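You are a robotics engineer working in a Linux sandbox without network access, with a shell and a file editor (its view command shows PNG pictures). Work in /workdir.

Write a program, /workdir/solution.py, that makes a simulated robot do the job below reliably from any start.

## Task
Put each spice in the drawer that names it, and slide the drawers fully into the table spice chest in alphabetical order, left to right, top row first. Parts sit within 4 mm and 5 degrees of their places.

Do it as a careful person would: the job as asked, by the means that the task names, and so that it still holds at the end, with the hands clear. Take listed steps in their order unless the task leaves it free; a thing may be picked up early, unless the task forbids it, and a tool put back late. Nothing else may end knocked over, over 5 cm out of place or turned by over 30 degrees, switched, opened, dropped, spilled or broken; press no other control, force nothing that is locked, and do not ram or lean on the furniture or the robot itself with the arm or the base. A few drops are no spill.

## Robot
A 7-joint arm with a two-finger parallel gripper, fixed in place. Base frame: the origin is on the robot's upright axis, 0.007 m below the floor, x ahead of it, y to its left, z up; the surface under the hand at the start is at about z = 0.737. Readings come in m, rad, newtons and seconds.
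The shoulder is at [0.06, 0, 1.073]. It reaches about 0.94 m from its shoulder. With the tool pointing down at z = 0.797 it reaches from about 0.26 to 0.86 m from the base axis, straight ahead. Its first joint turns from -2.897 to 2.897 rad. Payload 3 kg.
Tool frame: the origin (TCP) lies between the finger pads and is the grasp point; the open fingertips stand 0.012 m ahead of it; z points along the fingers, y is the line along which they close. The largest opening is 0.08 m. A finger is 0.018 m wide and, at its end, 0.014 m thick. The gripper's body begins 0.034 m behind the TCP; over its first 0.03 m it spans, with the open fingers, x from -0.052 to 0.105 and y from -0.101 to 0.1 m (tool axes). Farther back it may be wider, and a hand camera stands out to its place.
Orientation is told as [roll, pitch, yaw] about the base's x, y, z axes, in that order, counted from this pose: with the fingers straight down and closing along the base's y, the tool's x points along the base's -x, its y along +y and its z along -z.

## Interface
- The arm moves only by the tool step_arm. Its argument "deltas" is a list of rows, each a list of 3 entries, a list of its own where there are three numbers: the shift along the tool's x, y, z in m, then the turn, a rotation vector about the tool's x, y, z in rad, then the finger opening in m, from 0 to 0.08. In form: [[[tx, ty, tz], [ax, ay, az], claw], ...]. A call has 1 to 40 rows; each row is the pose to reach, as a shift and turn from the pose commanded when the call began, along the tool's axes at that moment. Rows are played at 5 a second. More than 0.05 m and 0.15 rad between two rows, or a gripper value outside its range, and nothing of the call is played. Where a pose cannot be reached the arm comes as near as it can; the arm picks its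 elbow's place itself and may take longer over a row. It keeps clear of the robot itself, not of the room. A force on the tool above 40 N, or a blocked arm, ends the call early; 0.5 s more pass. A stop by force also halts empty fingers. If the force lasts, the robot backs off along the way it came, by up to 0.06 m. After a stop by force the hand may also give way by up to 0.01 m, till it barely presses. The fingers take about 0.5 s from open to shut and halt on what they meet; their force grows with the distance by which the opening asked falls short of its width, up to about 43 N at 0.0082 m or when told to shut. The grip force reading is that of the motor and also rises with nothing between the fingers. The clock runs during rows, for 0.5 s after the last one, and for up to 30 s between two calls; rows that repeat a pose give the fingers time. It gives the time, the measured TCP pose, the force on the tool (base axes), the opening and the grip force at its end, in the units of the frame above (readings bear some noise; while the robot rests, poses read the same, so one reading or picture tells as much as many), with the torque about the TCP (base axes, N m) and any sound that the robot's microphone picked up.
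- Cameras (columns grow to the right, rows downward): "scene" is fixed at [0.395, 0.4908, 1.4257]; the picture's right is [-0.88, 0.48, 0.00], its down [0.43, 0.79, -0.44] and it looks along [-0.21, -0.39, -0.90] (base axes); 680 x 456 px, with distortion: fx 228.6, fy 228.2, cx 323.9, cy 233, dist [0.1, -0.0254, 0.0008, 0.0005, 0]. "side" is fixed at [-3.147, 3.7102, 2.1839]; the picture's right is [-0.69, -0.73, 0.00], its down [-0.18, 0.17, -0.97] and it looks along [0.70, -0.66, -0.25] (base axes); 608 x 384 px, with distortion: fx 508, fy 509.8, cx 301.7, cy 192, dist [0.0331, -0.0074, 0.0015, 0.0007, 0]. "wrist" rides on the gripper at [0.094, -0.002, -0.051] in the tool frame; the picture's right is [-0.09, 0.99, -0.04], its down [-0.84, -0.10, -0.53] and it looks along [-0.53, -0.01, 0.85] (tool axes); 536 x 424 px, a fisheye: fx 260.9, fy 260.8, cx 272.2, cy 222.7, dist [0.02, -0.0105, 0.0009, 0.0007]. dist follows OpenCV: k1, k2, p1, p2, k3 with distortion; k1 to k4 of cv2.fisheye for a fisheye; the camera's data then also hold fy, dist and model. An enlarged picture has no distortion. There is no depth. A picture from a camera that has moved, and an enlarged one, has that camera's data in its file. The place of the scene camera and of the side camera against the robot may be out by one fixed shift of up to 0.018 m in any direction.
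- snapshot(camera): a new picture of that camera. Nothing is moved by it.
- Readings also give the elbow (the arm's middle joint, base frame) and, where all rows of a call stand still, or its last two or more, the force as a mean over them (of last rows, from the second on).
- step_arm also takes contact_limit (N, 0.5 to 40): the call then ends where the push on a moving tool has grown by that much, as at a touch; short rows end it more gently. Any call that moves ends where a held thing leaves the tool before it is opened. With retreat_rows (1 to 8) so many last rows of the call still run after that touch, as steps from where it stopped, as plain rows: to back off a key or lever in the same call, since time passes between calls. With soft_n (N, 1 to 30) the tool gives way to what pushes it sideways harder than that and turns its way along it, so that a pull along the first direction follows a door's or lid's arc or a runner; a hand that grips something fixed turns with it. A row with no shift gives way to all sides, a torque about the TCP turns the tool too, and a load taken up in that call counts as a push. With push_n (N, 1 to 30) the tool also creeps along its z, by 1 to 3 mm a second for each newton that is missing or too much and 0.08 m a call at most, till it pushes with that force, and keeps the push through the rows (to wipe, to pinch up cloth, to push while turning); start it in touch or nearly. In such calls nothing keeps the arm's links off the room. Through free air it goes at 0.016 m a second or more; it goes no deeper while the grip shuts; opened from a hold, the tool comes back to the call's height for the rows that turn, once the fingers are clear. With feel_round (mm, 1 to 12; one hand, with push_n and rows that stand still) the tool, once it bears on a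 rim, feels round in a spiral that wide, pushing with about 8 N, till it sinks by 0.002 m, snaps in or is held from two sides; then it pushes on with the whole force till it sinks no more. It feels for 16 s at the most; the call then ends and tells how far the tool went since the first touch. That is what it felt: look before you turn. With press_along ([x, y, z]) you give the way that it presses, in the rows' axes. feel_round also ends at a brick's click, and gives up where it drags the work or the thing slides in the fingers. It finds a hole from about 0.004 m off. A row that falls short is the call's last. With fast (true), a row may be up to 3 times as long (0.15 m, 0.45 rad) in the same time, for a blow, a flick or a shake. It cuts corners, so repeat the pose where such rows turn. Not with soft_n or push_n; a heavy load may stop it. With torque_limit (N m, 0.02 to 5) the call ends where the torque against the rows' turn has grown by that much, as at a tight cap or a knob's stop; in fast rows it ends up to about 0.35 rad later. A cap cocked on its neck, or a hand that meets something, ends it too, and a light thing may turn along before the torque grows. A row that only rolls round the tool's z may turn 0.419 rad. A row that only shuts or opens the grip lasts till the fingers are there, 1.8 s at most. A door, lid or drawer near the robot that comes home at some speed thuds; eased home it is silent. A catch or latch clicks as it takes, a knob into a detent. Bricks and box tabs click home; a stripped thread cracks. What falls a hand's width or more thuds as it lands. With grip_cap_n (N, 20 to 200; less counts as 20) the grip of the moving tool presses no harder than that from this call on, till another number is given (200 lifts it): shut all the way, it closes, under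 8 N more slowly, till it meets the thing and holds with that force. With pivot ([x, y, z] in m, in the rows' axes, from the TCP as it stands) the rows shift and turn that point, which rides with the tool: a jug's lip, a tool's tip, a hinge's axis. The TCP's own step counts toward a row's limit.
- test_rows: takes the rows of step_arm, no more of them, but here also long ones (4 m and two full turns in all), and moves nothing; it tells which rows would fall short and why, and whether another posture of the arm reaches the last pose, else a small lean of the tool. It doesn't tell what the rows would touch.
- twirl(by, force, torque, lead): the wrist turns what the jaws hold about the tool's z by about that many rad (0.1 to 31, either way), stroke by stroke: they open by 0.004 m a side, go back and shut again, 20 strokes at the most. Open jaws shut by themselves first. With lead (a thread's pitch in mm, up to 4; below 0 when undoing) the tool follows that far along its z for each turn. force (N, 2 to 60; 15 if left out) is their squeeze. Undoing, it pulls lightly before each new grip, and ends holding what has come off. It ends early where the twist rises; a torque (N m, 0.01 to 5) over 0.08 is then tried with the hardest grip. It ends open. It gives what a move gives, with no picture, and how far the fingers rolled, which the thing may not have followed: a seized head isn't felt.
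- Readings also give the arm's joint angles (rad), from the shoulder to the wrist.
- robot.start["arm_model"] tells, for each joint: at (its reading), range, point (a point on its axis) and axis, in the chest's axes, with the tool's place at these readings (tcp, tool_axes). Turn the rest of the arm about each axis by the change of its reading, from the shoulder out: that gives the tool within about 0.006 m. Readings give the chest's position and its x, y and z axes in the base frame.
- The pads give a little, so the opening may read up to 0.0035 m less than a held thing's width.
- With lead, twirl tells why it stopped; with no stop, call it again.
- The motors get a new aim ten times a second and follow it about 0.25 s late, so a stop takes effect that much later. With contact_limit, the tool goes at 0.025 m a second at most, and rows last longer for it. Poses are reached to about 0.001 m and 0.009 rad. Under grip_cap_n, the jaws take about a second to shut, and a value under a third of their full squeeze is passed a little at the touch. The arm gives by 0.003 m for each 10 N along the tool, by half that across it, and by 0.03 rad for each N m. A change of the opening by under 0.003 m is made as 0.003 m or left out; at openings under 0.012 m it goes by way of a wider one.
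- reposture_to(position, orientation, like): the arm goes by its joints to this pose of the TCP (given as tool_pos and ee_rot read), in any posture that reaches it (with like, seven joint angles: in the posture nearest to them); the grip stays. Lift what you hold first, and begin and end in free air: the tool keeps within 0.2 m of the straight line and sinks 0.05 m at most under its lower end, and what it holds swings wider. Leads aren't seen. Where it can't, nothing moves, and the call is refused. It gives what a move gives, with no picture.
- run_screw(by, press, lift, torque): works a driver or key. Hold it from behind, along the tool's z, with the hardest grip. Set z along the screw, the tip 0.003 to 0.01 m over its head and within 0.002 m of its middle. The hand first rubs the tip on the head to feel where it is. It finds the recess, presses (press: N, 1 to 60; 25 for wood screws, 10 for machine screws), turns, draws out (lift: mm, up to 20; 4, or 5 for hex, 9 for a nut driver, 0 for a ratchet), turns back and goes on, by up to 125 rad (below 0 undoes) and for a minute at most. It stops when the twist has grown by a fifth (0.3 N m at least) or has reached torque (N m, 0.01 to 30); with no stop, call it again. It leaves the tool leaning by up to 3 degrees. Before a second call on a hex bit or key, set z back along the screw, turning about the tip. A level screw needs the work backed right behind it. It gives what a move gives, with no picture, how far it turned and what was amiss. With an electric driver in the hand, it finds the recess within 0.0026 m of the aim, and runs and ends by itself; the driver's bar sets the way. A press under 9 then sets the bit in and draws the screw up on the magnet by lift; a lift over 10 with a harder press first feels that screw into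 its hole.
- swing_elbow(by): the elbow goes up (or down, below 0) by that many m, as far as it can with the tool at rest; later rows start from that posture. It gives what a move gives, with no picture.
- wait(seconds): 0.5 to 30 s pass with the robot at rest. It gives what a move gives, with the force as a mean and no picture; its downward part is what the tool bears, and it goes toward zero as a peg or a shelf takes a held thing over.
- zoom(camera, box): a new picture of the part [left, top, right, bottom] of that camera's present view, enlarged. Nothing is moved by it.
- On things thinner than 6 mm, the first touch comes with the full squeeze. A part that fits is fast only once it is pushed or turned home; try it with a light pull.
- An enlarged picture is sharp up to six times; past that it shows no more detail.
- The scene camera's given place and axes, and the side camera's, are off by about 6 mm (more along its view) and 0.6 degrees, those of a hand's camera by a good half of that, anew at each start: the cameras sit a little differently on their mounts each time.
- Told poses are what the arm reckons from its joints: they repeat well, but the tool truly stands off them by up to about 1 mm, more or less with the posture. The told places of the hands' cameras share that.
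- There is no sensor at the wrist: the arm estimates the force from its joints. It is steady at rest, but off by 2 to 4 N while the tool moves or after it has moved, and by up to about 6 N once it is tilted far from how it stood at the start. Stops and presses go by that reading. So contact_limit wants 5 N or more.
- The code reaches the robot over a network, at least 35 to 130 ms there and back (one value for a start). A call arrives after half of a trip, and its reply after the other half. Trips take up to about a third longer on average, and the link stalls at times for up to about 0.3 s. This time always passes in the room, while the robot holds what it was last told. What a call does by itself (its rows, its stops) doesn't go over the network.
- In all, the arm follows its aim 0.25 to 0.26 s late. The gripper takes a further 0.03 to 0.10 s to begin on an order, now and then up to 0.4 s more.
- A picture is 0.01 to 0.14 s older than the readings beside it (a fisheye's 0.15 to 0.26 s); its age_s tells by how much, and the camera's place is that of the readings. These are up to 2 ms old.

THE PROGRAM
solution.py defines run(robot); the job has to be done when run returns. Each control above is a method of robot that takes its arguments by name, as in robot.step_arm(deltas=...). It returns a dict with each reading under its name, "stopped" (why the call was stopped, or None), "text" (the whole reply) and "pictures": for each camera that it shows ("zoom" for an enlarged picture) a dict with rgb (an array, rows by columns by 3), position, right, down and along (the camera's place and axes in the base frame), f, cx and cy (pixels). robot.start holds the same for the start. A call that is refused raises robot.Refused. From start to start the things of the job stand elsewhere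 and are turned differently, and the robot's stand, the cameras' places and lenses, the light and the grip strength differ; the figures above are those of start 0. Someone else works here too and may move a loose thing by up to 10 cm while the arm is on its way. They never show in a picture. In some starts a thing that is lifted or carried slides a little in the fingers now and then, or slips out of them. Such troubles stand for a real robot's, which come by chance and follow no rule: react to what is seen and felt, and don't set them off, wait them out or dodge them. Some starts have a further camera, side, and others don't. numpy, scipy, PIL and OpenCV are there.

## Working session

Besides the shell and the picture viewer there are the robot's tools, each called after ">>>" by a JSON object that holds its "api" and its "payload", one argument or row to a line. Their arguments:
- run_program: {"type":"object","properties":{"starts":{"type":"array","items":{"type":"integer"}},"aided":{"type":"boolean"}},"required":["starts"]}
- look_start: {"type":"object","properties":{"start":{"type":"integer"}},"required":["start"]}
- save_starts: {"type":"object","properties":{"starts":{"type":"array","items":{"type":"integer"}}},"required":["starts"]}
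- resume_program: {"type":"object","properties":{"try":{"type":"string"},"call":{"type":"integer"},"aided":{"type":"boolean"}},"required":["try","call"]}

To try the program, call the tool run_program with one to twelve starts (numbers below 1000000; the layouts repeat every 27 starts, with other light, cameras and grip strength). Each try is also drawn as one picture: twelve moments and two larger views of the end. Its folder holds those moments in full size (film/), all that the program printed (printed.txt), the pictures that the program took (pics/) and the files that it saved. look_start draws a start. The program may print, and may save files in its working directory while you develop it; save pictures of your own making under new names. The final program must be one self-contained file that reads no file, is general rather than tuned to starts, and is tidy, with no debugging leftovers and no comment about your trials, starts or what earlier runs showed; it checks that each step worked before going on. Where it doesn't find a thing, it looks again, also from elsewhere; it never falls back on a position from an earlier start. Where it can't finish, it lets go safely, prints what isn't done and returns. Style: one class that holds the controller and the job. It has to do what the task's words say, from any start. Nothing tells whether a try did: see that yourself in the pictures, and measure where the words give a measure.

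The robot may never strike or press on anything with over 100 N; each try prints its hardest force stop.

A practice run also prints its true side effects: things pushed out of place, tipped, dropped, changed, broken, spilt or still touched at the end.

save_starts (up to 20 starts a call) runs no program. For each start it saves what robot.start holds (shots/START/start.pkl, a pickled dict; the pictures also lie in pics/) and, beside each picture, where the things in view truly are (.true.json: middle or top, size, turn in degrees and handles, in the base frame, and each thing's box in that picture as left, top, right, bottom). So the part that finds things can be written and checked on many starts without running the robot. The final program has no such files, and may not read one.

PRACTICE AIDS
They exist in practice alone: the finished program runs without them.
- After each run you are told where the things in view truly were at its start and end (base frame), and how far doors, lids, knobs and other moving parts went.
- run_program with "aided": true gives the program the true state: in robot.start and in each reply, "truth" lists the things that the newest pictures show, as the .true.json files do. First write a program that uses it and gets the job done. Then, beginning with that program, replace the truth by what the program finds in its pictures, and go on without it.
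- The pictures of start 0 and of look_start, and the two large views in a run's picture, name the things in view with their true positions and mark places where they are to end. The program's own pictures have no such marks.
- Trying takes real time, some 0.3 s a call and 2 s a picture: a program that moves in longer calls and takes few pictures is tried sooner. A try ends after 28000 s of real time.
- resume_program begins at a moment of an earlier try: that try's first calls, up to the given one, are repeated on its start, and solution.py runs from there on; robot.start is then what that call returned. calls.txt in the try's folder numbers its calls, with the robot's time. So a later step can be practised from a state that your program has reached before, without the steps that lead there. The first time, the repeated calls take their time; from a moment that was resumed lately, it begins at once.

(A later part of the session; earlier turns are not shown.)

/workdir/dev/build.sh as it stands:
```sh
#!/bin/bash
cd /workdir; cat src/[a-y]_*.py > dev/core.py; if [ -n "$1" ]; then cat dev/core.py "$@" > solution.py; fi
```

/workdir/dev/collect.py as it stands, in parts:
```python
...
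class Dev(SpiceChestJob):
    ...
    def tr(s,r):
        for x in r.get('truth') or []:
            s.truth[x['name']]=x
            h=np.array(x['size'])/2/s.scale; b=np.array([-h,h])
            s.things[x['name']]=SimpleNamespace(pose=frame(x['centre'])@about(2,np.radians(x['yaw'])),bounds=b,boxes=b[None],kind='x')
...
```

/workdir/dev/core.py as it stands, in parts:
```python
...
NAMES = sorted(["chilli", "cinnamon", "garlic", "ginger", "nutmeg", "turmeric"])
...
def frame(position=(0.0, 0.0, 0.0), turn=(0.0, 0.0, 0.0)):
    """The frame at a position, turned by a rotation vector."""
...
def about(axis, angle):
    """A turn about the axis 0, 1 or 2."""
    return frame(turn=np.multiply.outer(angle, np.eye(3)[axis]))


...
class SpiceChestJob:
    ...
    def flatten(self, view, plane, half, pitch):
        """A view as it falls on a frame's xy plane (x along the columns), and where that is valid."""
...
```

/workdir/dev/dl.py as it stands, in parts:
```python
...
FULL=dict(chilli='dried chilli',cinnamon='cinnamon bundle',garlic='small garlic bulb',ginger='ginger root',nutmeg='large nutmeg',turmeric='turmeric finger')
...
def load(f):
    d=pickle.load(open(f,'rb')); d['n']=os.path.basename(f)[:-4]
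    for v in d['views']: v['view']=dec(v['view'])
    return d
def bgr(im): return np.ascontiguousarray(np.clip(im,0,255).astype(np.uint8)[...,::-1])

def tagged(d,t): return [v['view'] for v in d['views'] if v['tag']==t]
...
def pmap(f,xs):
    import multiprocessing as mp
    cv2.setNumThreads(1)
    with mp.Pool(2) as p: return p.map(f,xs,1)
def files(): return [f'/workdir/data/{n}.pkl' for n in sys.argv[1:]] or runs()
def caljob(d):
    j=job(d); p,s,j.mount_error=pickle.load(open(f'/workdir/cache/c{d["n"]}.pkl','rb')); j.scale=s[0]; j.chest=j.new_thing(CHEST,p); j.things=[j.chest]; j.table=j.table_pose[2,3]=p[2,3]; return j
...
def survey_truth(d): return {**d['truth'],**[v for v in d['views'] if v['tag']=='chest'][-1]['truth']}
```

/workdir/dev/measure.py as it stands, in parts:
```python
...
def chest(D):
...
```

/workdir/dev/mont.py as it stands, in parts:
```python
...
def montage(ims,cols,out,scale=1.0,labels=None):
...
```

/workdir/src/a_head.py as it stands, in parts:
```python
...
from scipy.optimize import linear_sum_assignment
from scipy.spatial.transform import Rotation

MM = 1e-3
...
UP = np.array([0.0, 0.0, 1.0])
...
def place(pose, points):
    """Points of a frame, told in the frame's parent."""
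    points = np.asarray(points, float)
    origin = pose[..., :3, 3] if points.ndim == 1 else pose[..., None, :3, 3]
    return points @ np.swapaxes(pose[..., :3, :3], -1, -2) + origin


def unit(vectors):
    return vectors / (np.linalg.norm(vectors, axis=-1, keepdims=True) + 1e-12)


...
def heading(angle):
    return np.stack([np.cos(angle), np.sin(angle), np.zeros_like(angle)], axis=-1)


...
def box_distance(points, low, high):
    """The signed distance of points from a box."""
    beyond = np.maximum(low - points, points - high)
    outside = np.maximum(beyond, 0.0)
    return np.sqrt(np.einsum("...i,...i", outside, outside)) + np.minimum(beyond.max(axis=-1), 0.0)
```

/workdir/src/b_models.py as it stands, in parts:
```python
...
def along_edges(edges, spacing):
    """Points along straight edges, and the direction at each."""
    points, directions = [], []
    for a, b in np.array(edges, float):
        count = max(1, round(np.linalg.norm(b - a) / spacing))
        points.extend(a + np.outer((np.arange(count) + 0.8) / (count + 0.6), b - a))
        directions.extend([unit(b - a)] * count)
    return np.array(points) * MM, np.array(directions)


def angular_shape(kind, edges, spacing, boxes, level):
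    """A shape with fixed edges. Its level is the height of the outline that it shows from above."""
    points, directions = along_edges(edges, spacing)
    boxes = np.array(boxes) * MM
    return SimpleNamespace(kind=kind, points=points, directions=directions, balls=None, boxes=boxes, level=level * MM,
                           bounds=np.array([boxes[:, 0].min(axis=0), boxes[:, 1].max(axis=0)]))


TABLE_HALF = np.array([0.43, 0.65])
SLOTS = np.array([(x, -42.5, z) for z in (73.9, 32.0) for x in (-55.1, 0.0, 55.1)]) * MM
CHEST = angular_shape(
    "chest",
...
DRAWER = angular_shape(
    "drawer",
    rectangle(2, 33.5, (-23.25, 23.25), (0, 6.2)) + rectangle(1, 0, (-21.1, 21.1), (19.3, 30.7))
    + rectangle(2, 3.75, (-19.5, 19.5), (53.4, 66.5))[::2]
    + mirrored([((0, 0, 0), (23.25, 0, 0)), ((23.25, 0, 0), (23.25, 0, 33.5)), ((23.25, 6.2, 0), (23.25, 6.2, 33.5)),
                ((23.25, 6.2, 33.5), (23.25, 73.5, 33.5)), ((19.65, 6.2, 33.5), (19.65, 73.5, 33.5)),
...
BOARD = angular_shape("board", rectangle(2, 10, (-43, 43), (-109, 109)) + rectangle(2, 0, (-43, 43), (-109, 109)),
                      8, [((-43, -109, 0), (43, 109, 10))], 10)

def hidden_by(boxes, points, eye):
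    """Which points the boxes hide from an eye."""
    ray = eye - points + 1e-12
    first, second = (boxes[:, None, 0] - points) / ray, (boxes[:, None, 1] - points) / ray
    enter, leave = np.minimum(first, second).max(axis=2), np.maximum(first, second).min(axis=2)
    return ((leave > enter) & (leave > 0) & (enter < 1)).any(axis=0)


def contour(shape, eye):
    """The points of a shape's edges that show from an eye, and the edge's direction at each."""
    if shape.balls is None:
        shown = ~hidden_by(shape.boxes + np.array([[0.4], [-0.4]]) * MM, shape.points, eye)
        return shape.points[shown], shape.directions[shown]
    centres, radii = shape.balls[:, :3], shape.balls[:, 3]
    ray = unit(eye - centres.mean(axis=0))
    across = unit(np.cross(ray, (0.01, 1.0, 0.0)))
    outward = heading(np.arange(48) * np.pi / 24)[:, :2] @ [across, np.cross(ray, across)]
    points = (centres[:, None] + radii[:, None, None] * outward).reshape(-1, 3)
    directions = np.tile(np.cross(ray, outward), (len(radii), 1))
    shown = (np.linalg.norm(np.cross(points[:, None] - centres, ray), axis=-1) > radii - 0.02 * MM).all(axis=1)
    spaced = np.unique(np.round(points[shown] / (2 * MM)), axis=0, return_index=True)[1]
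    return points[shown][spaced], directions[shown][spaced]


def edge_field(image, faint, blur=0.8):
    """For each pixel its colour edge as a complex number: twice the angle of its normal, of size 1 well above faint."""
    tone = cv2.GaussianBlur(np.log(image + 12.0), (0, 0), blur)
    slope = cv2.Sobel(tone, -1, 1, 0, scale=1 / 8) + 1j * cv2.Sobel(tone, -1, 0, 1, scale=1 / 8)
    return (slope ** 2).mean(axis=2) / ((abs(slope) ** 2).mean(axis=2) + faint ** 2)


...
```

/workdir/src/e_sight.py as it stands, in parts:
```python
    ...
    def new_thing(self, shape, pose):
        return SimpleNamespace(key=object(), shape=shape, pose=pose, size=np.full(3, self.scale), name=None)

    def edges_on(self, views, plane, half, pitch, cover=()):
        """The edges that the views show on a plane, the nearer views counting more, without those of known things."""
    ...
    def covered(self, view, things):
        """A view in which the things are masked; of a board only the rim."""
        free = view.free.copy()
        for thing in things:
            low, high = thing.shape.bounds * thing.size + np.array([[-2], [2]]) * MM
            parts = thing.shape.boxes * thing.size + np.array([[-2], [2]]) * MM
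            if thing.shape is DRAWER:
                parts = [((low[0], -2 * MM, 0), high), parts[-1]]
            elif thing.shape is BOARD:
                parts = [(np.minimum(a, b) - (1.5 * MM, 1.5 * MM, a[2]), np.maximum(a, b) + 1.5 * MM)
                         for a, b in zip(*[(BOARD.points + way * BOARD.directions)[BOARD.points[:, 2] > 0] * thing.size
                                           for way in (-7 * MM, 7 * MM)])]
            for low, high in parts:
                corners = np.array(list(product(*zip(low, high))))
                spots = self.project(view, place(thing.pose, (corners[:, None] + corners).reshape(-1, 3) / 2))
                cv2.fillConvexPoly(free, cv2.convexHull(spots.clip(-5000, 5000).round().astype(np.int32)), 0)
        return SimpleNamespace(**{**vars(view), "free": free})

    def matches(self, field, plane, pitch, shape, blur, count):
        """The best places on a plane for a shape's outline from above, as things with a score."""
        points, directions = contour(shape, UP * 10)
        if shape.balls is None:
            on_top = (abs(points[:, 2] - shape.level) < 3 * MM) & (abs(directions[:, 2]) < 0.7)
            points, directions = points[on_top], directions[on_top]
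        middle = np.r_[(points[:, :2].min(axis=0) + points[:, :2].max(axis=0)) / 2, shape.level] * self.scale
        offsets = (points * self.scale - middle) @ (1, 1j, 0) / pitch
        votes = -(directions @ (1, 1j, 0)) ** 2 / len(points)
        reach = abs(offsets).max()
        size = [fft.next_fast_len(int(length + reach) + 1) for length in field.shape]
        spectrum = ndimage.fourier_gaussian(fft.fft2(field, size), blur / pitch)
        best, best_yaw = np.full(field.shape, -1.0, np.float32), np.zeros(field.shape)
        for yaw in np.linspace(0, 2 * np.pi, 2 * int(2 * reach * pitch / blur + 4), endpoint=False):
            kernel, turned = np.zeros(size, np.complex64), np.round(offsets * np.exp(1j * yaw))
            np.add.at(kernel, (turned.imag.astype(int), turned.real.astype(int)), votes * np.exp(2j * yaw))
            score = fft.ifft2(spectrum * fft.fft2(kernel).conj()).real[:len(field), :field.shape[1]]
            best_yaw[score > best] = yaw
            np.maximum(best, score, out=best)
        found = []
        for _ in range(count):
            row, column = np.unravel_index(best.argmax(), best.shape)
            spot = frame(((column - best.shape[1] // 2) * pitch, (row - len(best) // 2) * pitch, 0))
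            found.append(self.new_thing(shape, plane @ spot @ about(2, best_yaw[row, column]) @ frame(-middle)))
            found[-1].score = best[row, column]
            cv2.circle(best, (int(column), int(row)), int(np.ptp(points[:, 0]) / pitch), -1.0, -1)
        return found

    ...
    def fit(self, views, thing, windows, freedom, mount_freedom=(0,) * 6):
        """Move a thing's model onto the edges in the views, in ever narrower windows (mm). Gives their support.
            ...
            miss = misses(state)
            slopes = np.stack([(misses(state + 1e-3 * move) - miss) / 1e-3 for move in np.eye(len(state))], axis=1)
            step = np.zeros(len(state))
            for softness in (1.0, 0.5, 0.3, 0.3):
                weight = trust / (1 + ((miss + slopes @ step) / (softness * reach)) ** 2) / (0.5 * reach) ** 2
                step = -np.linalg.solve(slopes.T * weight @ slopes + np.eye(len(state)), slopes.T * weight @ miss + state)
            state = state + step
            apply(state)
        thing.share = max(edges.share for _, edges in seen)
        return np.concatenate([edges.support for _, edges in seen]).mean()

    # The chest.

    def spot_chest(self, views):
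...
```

View /workdir/view/a.png

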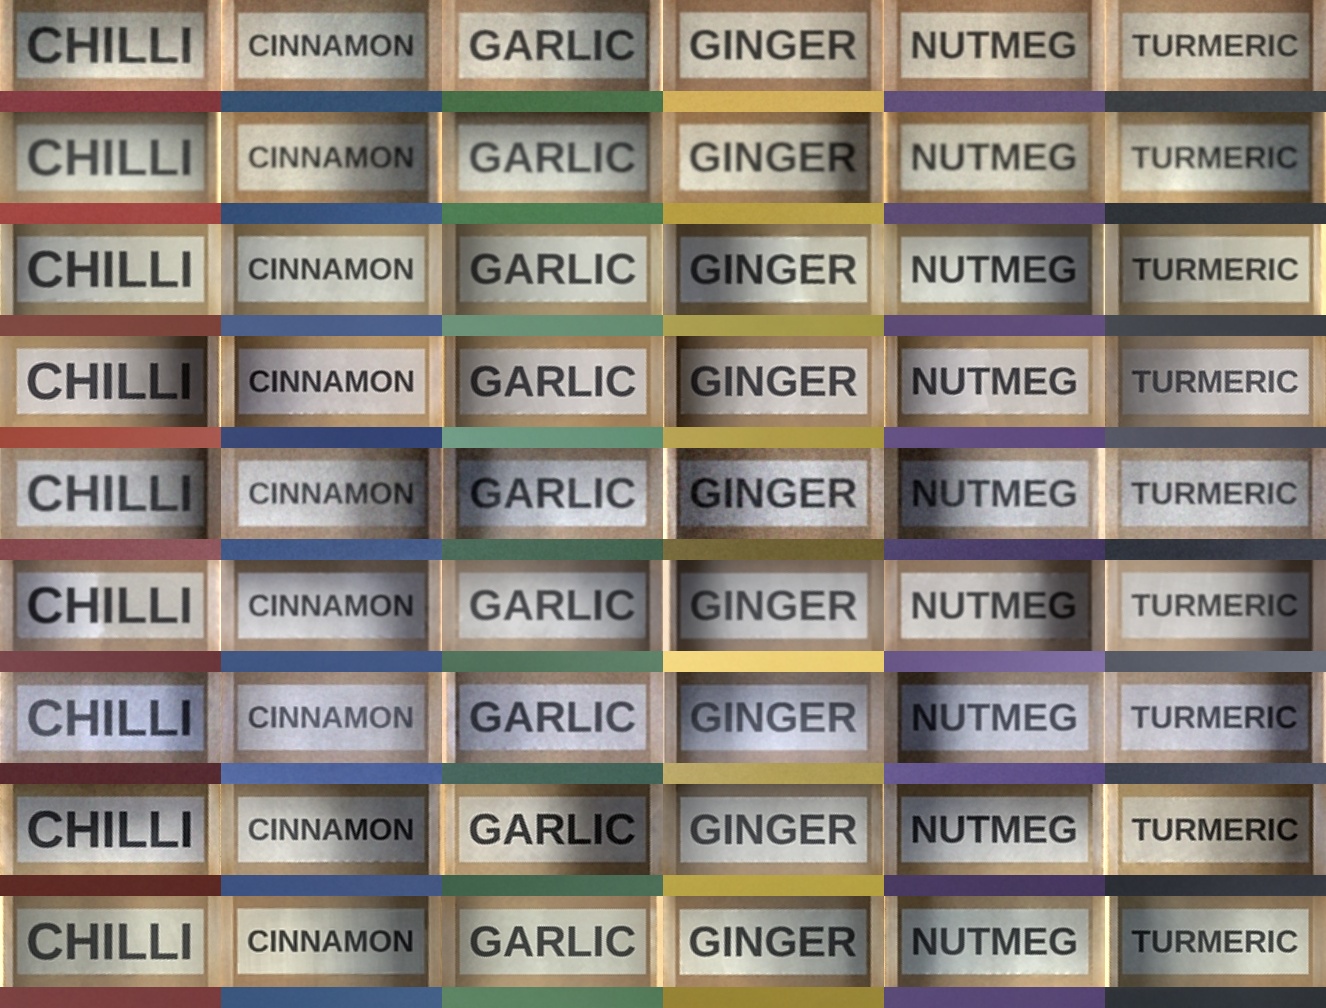

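```bash
cd /workdir && cat >> src/b_models.py <<'E'
def lettering(name, width):
    """A name in bold capitals as a picture of its ink, so many pixels wide."""
    letters = []
    for letter in name.upper():
        ink = cv2.putText(np.zeros((120, 120), np.uint8), letter, (20, 95), cv2.FONT_HERSHEY_SIMPLEX, 3, 255, 14)
        left, top, across, down = cv2.boundingRect(ink)
        breadth = {"I": 15, "L": 50, "T": 54, "E": 56, "G": 66, "O": 66, "M": 71}.get(letter, 61)
        letters.append(np.pad(cv2.resize(ink[top:top + down, left:left + across], (breadth, 69)), ((10, 10), (6, 6))))
    ink = np.hstack(letters).astype(np.float32)
    return cv2.resize(ink, None, fx=width / ink.shape[1], fy=width / ink.shape[1], interpolation=cv2.INTER_AREA)


E
dev/build.sh; cat > dev/t_read.py <<'E'
from dl import *
R=pickle.load(open('cache/labels.pkl','rb')); S=[]
for r in R:
    for x in r:
        g=np.log(x[0].mean(2)+12); ink=cv2.morphologyEx(cv2.GaussianBlur(g,(0,0),1),cv2.MORPH_BLACKHAT,np.ones((15,15),np.uint8))
        S.append([cv2.matchTemplate(ink,lettering(n,169),cv2.TM_CCOEFF_NORMED).max() for n in NAMES])
S=np.array(S).reshape(-1,6,6); print(S.min(0).round(2)); print(S.max(0).round(2))
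def one(f):
    d=load(f); j=caljob(d); out=[]
    for k in NAMES:
        v=[v for v in d['views'] if v['tag']=='top:'+FULL[k]][0]; t=v['truth'][FULL[k]]
        im,ok=j.flatten(v['view'],frame(t['centre'])@about(2,np.radians(t['yaw']))@about(0,np.pi),np.array((.025,.036))*j.scale,.00033333*j.scale)
        out.append(im)
    return out
R=pmap(one,files()[::3])
ims=[bgr(r[k]) for k in range(6) for r in R]
for im in ims[::12]:
    im[108%30::30,::3]=255; im[::3,75%30::30]=255
montage(ims,12,'view/a.png')
E
python3 dev/t_read.py
```

```text
[[0.89 0.27 0.31 0.27 0.28 0.28]
 [0.23 0.81 0.22 0.3  0.26 0.37]
 [0.33 0.27 0.87 0.36 0.3  0.24]
 [0.34 0.3  0.4  0.86 0.24 0.25]
 [0.32 0.23 0.36 0.39 0.82 0.22]
 [0.25 0.33 0.26 0.29 0.28 0.86]]
[[0.92 0.29 0.34 0.32 0.31 0.31]
 [0.27 0.86 0.26 0.33 0.3  0.4 ]
 [0.36 0.3  0.89 0.39 0.33 0.27]
 [0.37 0.33 0.44 0.89 0.26 0.28]
 [0.36 0.25 0.38 0.41 0.85 0.24]
 [0.28 0.36 0.28 0.32 0.32 0.9 ]]
```

View /workdir/view/a.png

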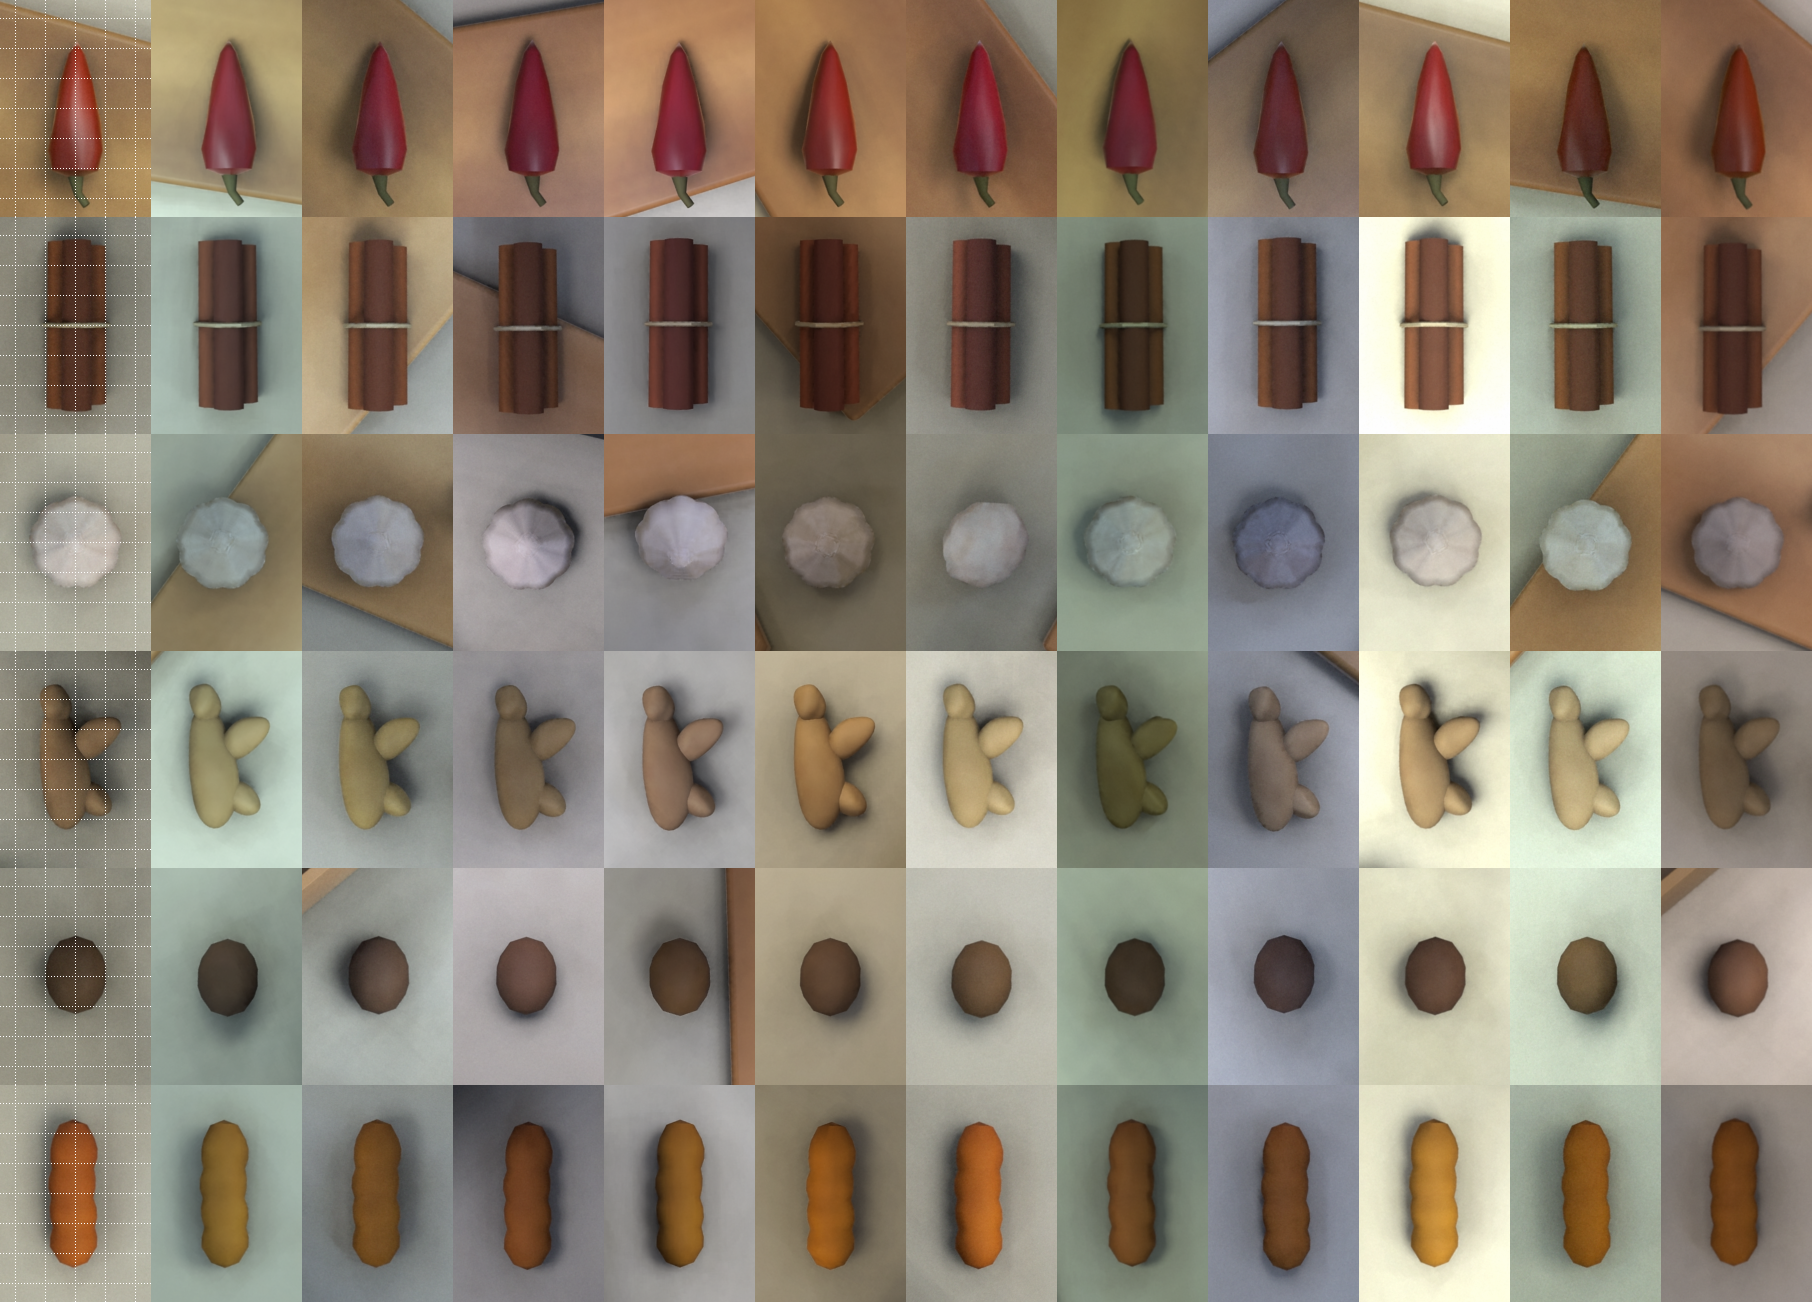

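```bash
cd /workdir && python3 - <<'E'
p='/workdir/src/b_models.py'; s=open(p).read()
s=s.replace("directions=directions, balls=None,","directions=directions, parts=None,")
s=s.replace('''

TABLE_HALF =''','''

def turned(start, end, radii):
    """Rings of points on a solid of revolution; the rings lie closer towards its ends."""
    start, end = np.array(start, float), np.array(end, float)
    across = unit(np.cross(end - start, (1, 0, 0)))
    ring = heading(np.arange(20) * np.pi / 10)[:, :2] @ [across, unit(np.cross(end - start, across))]
    centres = start + np.outer(np.sin(np.linspace(0, np.pi / 2, len(radii))) ** 2, end - start)
    return (centres[:, None] + np.multiply.outer(radii, ring)).reshape(-1, 3) * MM


def spice_shape(kind, *parts):
    """A shape made of convex parts, with its length along y."""
    bounds = np.array([np.vstack(parts).min(axis=0), np.vstack(parts).max(axis=0)])
    return SimpleNamespace(kind=kind, parts=parts, boxes=bounds[None], bounds=bounds, level=0.45 * bounds[1, 2])


TABLE_HALF =''')
s=s.replace('''

def hidden_by''','''OVAL = np.sin(np.linspace(0.05, np.pi - 0.05, 9))
SPICES = {shape.kind: shape for shape in [
    spice_shape("chilli", turned((0, -17, 9.5), (0, 26.7, 3), (4.5, 7.3, 8.6, 8.1, 6.7, 4.9, 3.1, 1.3, 0.3)),
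                turned((0, -17, 9.5), (0, -26, 11), (2.4, 2))),
    spice_shape("cinnamon", *(turned((x, -28, z), (x, 28, z), (5, 5)) for x, z in ((-4.9, 5), (4.9, 5), (0, 13.6)))),
    spice_shape("garlic", turned((0, 0, 0), (0, 0, 24), (5, 8, 12, 14.6, 14.6, 11.8, 7.5, 3.5, 2))),
    spice_shape("ginger", turned((-3.5, -23, 7.5), (-7, 18, 7.5), 7.8 * OVAL),
                turned((-7, 12.5, 7.5), (-8.5, 24.8, 7.5), 5 * OVAL),
                turned((0.3, 2.3, 7.5), (13.7, 13.3, 7.5), 5.5 * OVAL),
                turned((2, -9.7, 7.5), (10.7, -17, 7.5), 4.7 * OVAL)),
    spice_shape("nutmeg", turned((0, -12.8, 9.7), (0, 12.8, 9.7), 9.9 * OVAL)),
    spice_shape("turmeric", turned((0, -24.3, 7.3), (0, 24.3, 7.3), (0.7, 4.6, 7.4, 7.4, 7.4, 7.4, 7.4, 4.6, 0.7)))]}


def hidden_by''',1)
a=s.index("    if shape.balls is None:"); b=s.index("def edge_field")
s=s[:a]+'''    if shape.parts is None:
        shown = ~hidden_by(shape.boxes + np.array([[0.4], [-0.4]]) * MM, shape.points, eye)
        return shape.points[shown], shape.directions[shown]
    across = unit(np.cross(eye, (0.01, 1.0, 0.0)))
    screen = np.stack([across, unit(np.cross(eye, across))], axis=1)
    hulls = [ConvexHull(part @ screen) for part in shape.parts]
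    points, directions = along_edges(np.vstack([part[hull.simplices] for part, hull in zip(shape.parts, hulls)]) / MM, 2)
    depths = [(points @ screen @ hull.equations[:, :2].T + hull.equations[:, 2]).max(axis=1) for hull in hulls]
    shown = np.flatnonzero(np.min(depths, axis=0) > -0.1 * MM)
    shown = shown[np.unique(np.round(points[shown] @ screen / (1.5 * MM)), axis=0, return_index=True)[1]]
    return points[shown], directions[shown]


'''+s[b:]
s=s.replace('''    points, directions = [], []
    for a, b in np.array(edges, float):
        count = max(1, round(np.linalg.norm(b - a) / spacing))
        points.extend(a + np.outer((np.arange(count) + 0.8) / (count + 0.6), b - a))
        directions.extend([unit(b - a)] * count)
    return np.array(points) * MM, np.array(directions)
''','''    starts, ends = np.array(edges, float).transpose(1, 0, 2)
    counts = np.maximum(1, np.round(np.linalg.norm(ends - starts, axis=1) / spacing)).astype(int)
    shares = np.concatenate([(np.arange(count) + 0.8) / (count + 0.6) for count in counts])
    starts, spans = np.repeat(starts, counts, axis=0), np.repeat(ends - starts, counts, axis=0)
    return (starts + shares[:, None] * spans) * MM, unit(spans)
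''').replace("10)OVAL","10)\nOVAL")
open(p,'w').write(s)
p='/workdir/src/a_head.py'; s=open(p).read()
s=s.replace("from scipy.spatial.transform","from scipy.spatial import ConvexHull\nfrom scipy.spatial.transform")
open(p,'w').write(s)
p='/workdir/src/e_sight.py'; s=open(p).read()
s=s.replace("shape.balls is None","shape.parts is None")
s=s.replace('''    # The chest.
''','''    def ground(self, point, margin=3 * MM):
        """The height of the table or board under a point."""
        for board in self.of_shape(BOARD):
            low, high = BOARD.bounds * board.size
            if box_distance(place(np.linalg.inv(board.pose), point)[:2], low[:2], high[:2]) < margin:
                return self.table + high[2]
        return self.table

    def of_shape(self, *shapes):
        return [thing for thing in self.things if any(thing.shape is shape for shape in shapes)]

    @staticmethod
    def middle(thing):
        return place(thing.pose, thing.shape.bounds.mean(axis=0) * thing.size)

    def spot(self, shape, views, region, half, count, pitch=1.5 * MM, cover=()):
        """The likeliest places of a drawer or a spice round a region's origin, the best first."""
        found, levels = [], [(region, half)]
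        for board in self.of_shape(BOARD):
            around = BOARD.bounds[1, :2] * board.size[:2] + 0.035
            if np.max(half) > 0.2:
                levels.append((board.pose @ frame(BOARD.level * UP), around))
            elif box_distance(place(np.linalg.inv(board.pose), region[:3, 3])[:2], -around, around) < np.max(half) - 0.04:
                levels[1:] = [(region @ frame(BOARD.level * UP), half)]
        faces = [np.eye(4)] + [frame(2 * shape.level * self.scale * UP) @ about(1, np.pi)] * (shape.kind == "ginger")
        for base, size in levels:
            plane = base @ frame(shape.level * self.scale * UP)
            field = self.edges_on(views, plane, size, pitch, cover)
            for face in faces:
                found += self.matches(field, plane, pitch, shape, max(pitch, 0.9 * MM), count, face)
        if shape is DRAWER:
            reversal = frame((0, DRAWER.bounds[1, 1] * self.scale, 0)) @ about(2, np.pi)
            found += [self.new_thing(shape, thing.pose @ reversal) for thing in found]
        views = [self.covered(view, cover) for view in views]
        for thing in found:
            nearest = sorted(views, key=lambda view: np.linalg.norm(view.told[:3, 3] - thing.pose[:3, 3]))[:4]
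            thing.score = self.fit(nearest, thing, (3, 2, 1.5, 1), (0.005, 0.005, 0, 0, 0, 0.15))
        return sorted(found, key=lambda thing: -thing.score)

    # The chest.
''')
s=s.replace('''    def matches(self, field, plane, pitch, shape, blur, count):''','''    def matches(self, field, plane, pitch, shape, blur, count, face=np.eye(4)):''')
s=s.replace('''            points, directions = points[on_top], directions[on_top]
''','''            points, directions = points[on_top], directions[on_top]
        points, directions = place(face, points), directions @ face[:3, :3].T
''').replace("@ frame(-middle)))","@ frame(-middle) @ face))")
s=s.replace('''"free": free})''','''"free": free, "inner": view.inner & free})''')
s=s.replace('''        thing.share = max(edges.share for _, edges in seen)
        return np.concatenate([edges.support for _, edges in seen]).mean()''','''        share = max(edges.share for _, edges in seen)
        return np.concatenate([edges.support for _, edges in seen]).mean() * min(1.0, share / 0.7)''')
open(p,'w').write(s)
E
cat >> dev/dl.py <<'E'
def fulljob(d):
    j=caljob(d)
    for k,p,s in pickle.load(open(f'/workdir/cache/d{d["n"]}.pkl','rb')):
        t=j.new_thing(dict(drawer=DRAWER,board=BOARD)[k],p); t.size=s; j.things.append(t)
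        if k=='board': t.size[2]=1
    return j
def spice_err(j,t,tr):
    c=np.array(tr['centre'])+(heading(np.radians(tr['yaw'])-np.pi/2)*.005 if t.shape.kind=='chilli' else 0)
    return np.linalg.norm(place(t.pose,(0,0,t.shape.level))[:2]-c[:2])*1000
E
cat > dev/t_spice.py <<'E'
from dl import *
def one(f):
    d=load(f); j=fulljob(d); t0=time.time(); V=tagged(d,'survey'); T=survey_truth(d); o=d['n']
    for k in NAMES:
        M=j.spot(SPICES[k],V,j.table_pose,TABLE_HALF-.03,3,cover=j.things); e=np.array([spice_err(j,m,T[FULL[k]]) for m in M]); s=np.array([m.score for m in M])
        o+=f" | {max(s[e<8],default=0):.2f}/{max(s[e>=15],default=0):.2f}"+('!' if e[0]>8 else ' ')
    return o+f' {time.time()-t0:.0f}s'
print('\n'.join(pmap(one,files())))
E
dev/build.sh; time python3 dev/t_spice.py
```

```text
0 | 0.71/0.45  | 0.80/0.36  | 0.62/0.36  | 0.53/0.45  | 0.87/0.46  | 0.87/0.50  14s
1 | 0.60/0.52  | 0.71/0.32  | 0.36/0.49! | 0.47/0.44  | 0.96/0.48  | 0.91/0.45  14s
2 | 0.71/0.45  | 0.72/0.35  | 0.76/0.57  | 0.58/0.41  | 0.97/0.57  | 0.80/0.53  14s
3 | 0.80/0.50  | 0.82/0.37  | 0.76/0.55  | 0.64/0.47  | 0.92/0.62  | 0.88/0.53  14s
4 | 0.55/0.41  | 0.79/0.33  | 0.00/0.47! | 0.51/0.47  | 0.92/0.47  | 0.77/0.46  14s
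5 | 0.59/0.39  | 0.69/0.33  | 0.00/0.41! | 0.54/0.43  | 0.53/0.40  | 0.78/0.46  14s
6 | 0.77/0.47  | 0.77/0.43  | 0.87/0.53  | 0.60/0.43  | 0.87/0.59  | 0.85/0.55  14s
7 | 0.65/0.44  | 0.74/0.44  | 0.00/0.48! | 0.60/0.45  | 0.85/0.37  | 0.79/0.49  14s
8 | 0.82/0.43  | 0.69/0.46  | 0.59/0.55  | 0.67/0.58  | 0.89/0.52  | 0.73/0.62  14s
9 | 0.73/0.46  | 0.68/0.36  | 0.46/0.51! | 0.67/0.43  | 0.97/0.48  | 0.91/0.60  14s
10 | 0.74/0.52  | 0.83/0.32  | 0.73/0.37  | 0.57/0.47  | 0.63/0.67! | 0.89/0.51  13s
11 | 0.74/0.46  | 0.85/0.37  | 0.55/0.56! | 0.53/0.41  | 0.93/0.49  | 0.84/0.51  14s
12 | 0.79/0.55  | 0.86/0.39  | 0.49/0.49! | 0.67/0.43  | 0.95/0.55  | 0.90/0.50  14s
13 | 0.77/0.52  | 0.88/0.42  | 0.54/0.50  | 0.66/0.49  | 0.92/0.56  | 0.91/0.59  14s
14 | 0.78/0.45  | 0.79/0.51  | 0.00/0.54! | 0.54/0.47  | 0.90/0.49  | 0.82/0.54  14s
15 | 0.81/0.54  | 0.75/0.40  | 0.72/0.59  | 0.60/0.49  | 0.95/0.67  | 0.92/0.56  14s
16 | 0.68/0.51  | 0.66/0.38  | 0.41/0.50! | 0.60/0.45  | 0.92/0.44  | 0.87/0.55  14s
17 | 0.79/0.54  | 0.81/0.42  | 0.50/0.48  | 0.65/0.48  | 0.90/0.49  | 0.86/0.62  14s
18 | 0.74/0.47  | 0.76/0.37  | 0.50/0.62! | 0.63/0.45  | 0.91/0.44  | 0.85/0.58  14s
19 | 0.80/0.49  | 0.87/0.44  | 0.00/0.47! | 0.65/0.48  | 0.90/0.51  | 0.84/0.54  14s
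20 | 0.83/0.53  | 0.64/0.42  | 0.55/0.45  | 0.51/0.46  | 0.89/0.51  | 0.84/0.58  14s
21 | 0.77/0.49  | 0.81/0.42  | 0.41/0.53! | 0.63/0.44  | 0.93/0.49  | 0.89/0.60  14s
22 | 0.77/0.55  | 0.90/0.37  | 0.00/0.54! | 0.72/0.48  | 0.96/0.47  | 0.92/0.66  14s
23 | 0.76/0.46  | 0.83/0.34  | 0.38/0.56! | 0.62/0.43  | 0.91/0.45  | 0.90/0.53  14s
24 | 0.83/0.49  | 0.73/0.39  | 0.00/0.50! | 0.53/0.44  | 0.88/0.51  | 0.77/0.59  12s
25 | 0.82/0.54  | 0.77/0.42  | 0.36/0.49! | 0.63/0.44  | 0.85/0.49  | 0.88/0.57  14s
26 | 0.78/0.50  | 0.86/0.37  | 0.00/0.60! | 0.68/0.47  | 0.74/0.50  | 0.91/0.59  14s
27 | 0.74/0.49  | 0.85/0.43  | 0.00/0.44! | 0.67/0.45  | 0.89/0.55  | 0.90/0.55  14s
28 | 0.77/0.49  | 0.75/0.42  | 0.55/0.46  | 0.53/0.44  | 0.94/0.49  | 0.93/0.52  14s
29 | 0.74/0.50  | 0.73/0.36  | 0.88/0.51  | 0.63/0.43  | 0.94/0.53  | 0.89/0.57  14s
30 | 0.82/0.54  | 0.83/0.38  | 0.68/0.54  | 0.62/0.47  | 0.95/0.62  | 0.90/0.56  14s
31 | 0.75/0.45  | 0.81/0.34  | 0.55/0.45  | 0.60/0.48  | 0.92/0.44  | 0.76/0.55  14s
32 | 0.80/0.53  | 0.87/0.49  | 0.59/0.55  | 0.67/0.44  | 0.88/0.71  | 0.94/0.64  14s
33 | 0.74/0.51  | 0.75/0.41  | 0.77/0.53  | 0.60/0.43  | 0.85/0.51  | 0.89/0.57  14s
34 | 0.74/0.50  | 0.84/0.35  | 0.59/0.50  | 0.66/0.51  | 0.81/0.45  | 0.84/0.58  14s
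35 | 0.64/0.49  | 0.65/0.41  | 0.49/0.51! | 0.50/0.43  | 0.81/0.47  | 0.68/0.55  15s
real	4m21.425s
user	8m13.337s
sys	0m19.184s
```

```bash
cd /workdir && cat > dev/t_gar.py <<'E'
from dl import *
def one(f):
    d=load(f); j=fulljob(d); V=tagged(d,'survey'); T=survey_truth(d); c=np.array(T[FULL['garlic']]['centre'])
    V=sorted(V,key=lambda v:np.linalg.norm(v.told[:3,3]-c)); out=[]
    for v in V[:3]: out.append(bgr(j.flatten(v,frame(c),.06,.0006)[0]))
    F=j.edges_on(V,frame(c),.06,.0015,j.things); out.append(cv2.resize(np.uint8(abs(F)*255),(201,201),interpolation=0))
    return out
R=pmap(one,files()); montage([r[k] for k in range(4) for r in R],len(R),'view/a.png')
E
python3 dev/t_gar.py 4 5 7 14 19 22 24 26 27
```

```text
(no output)
```

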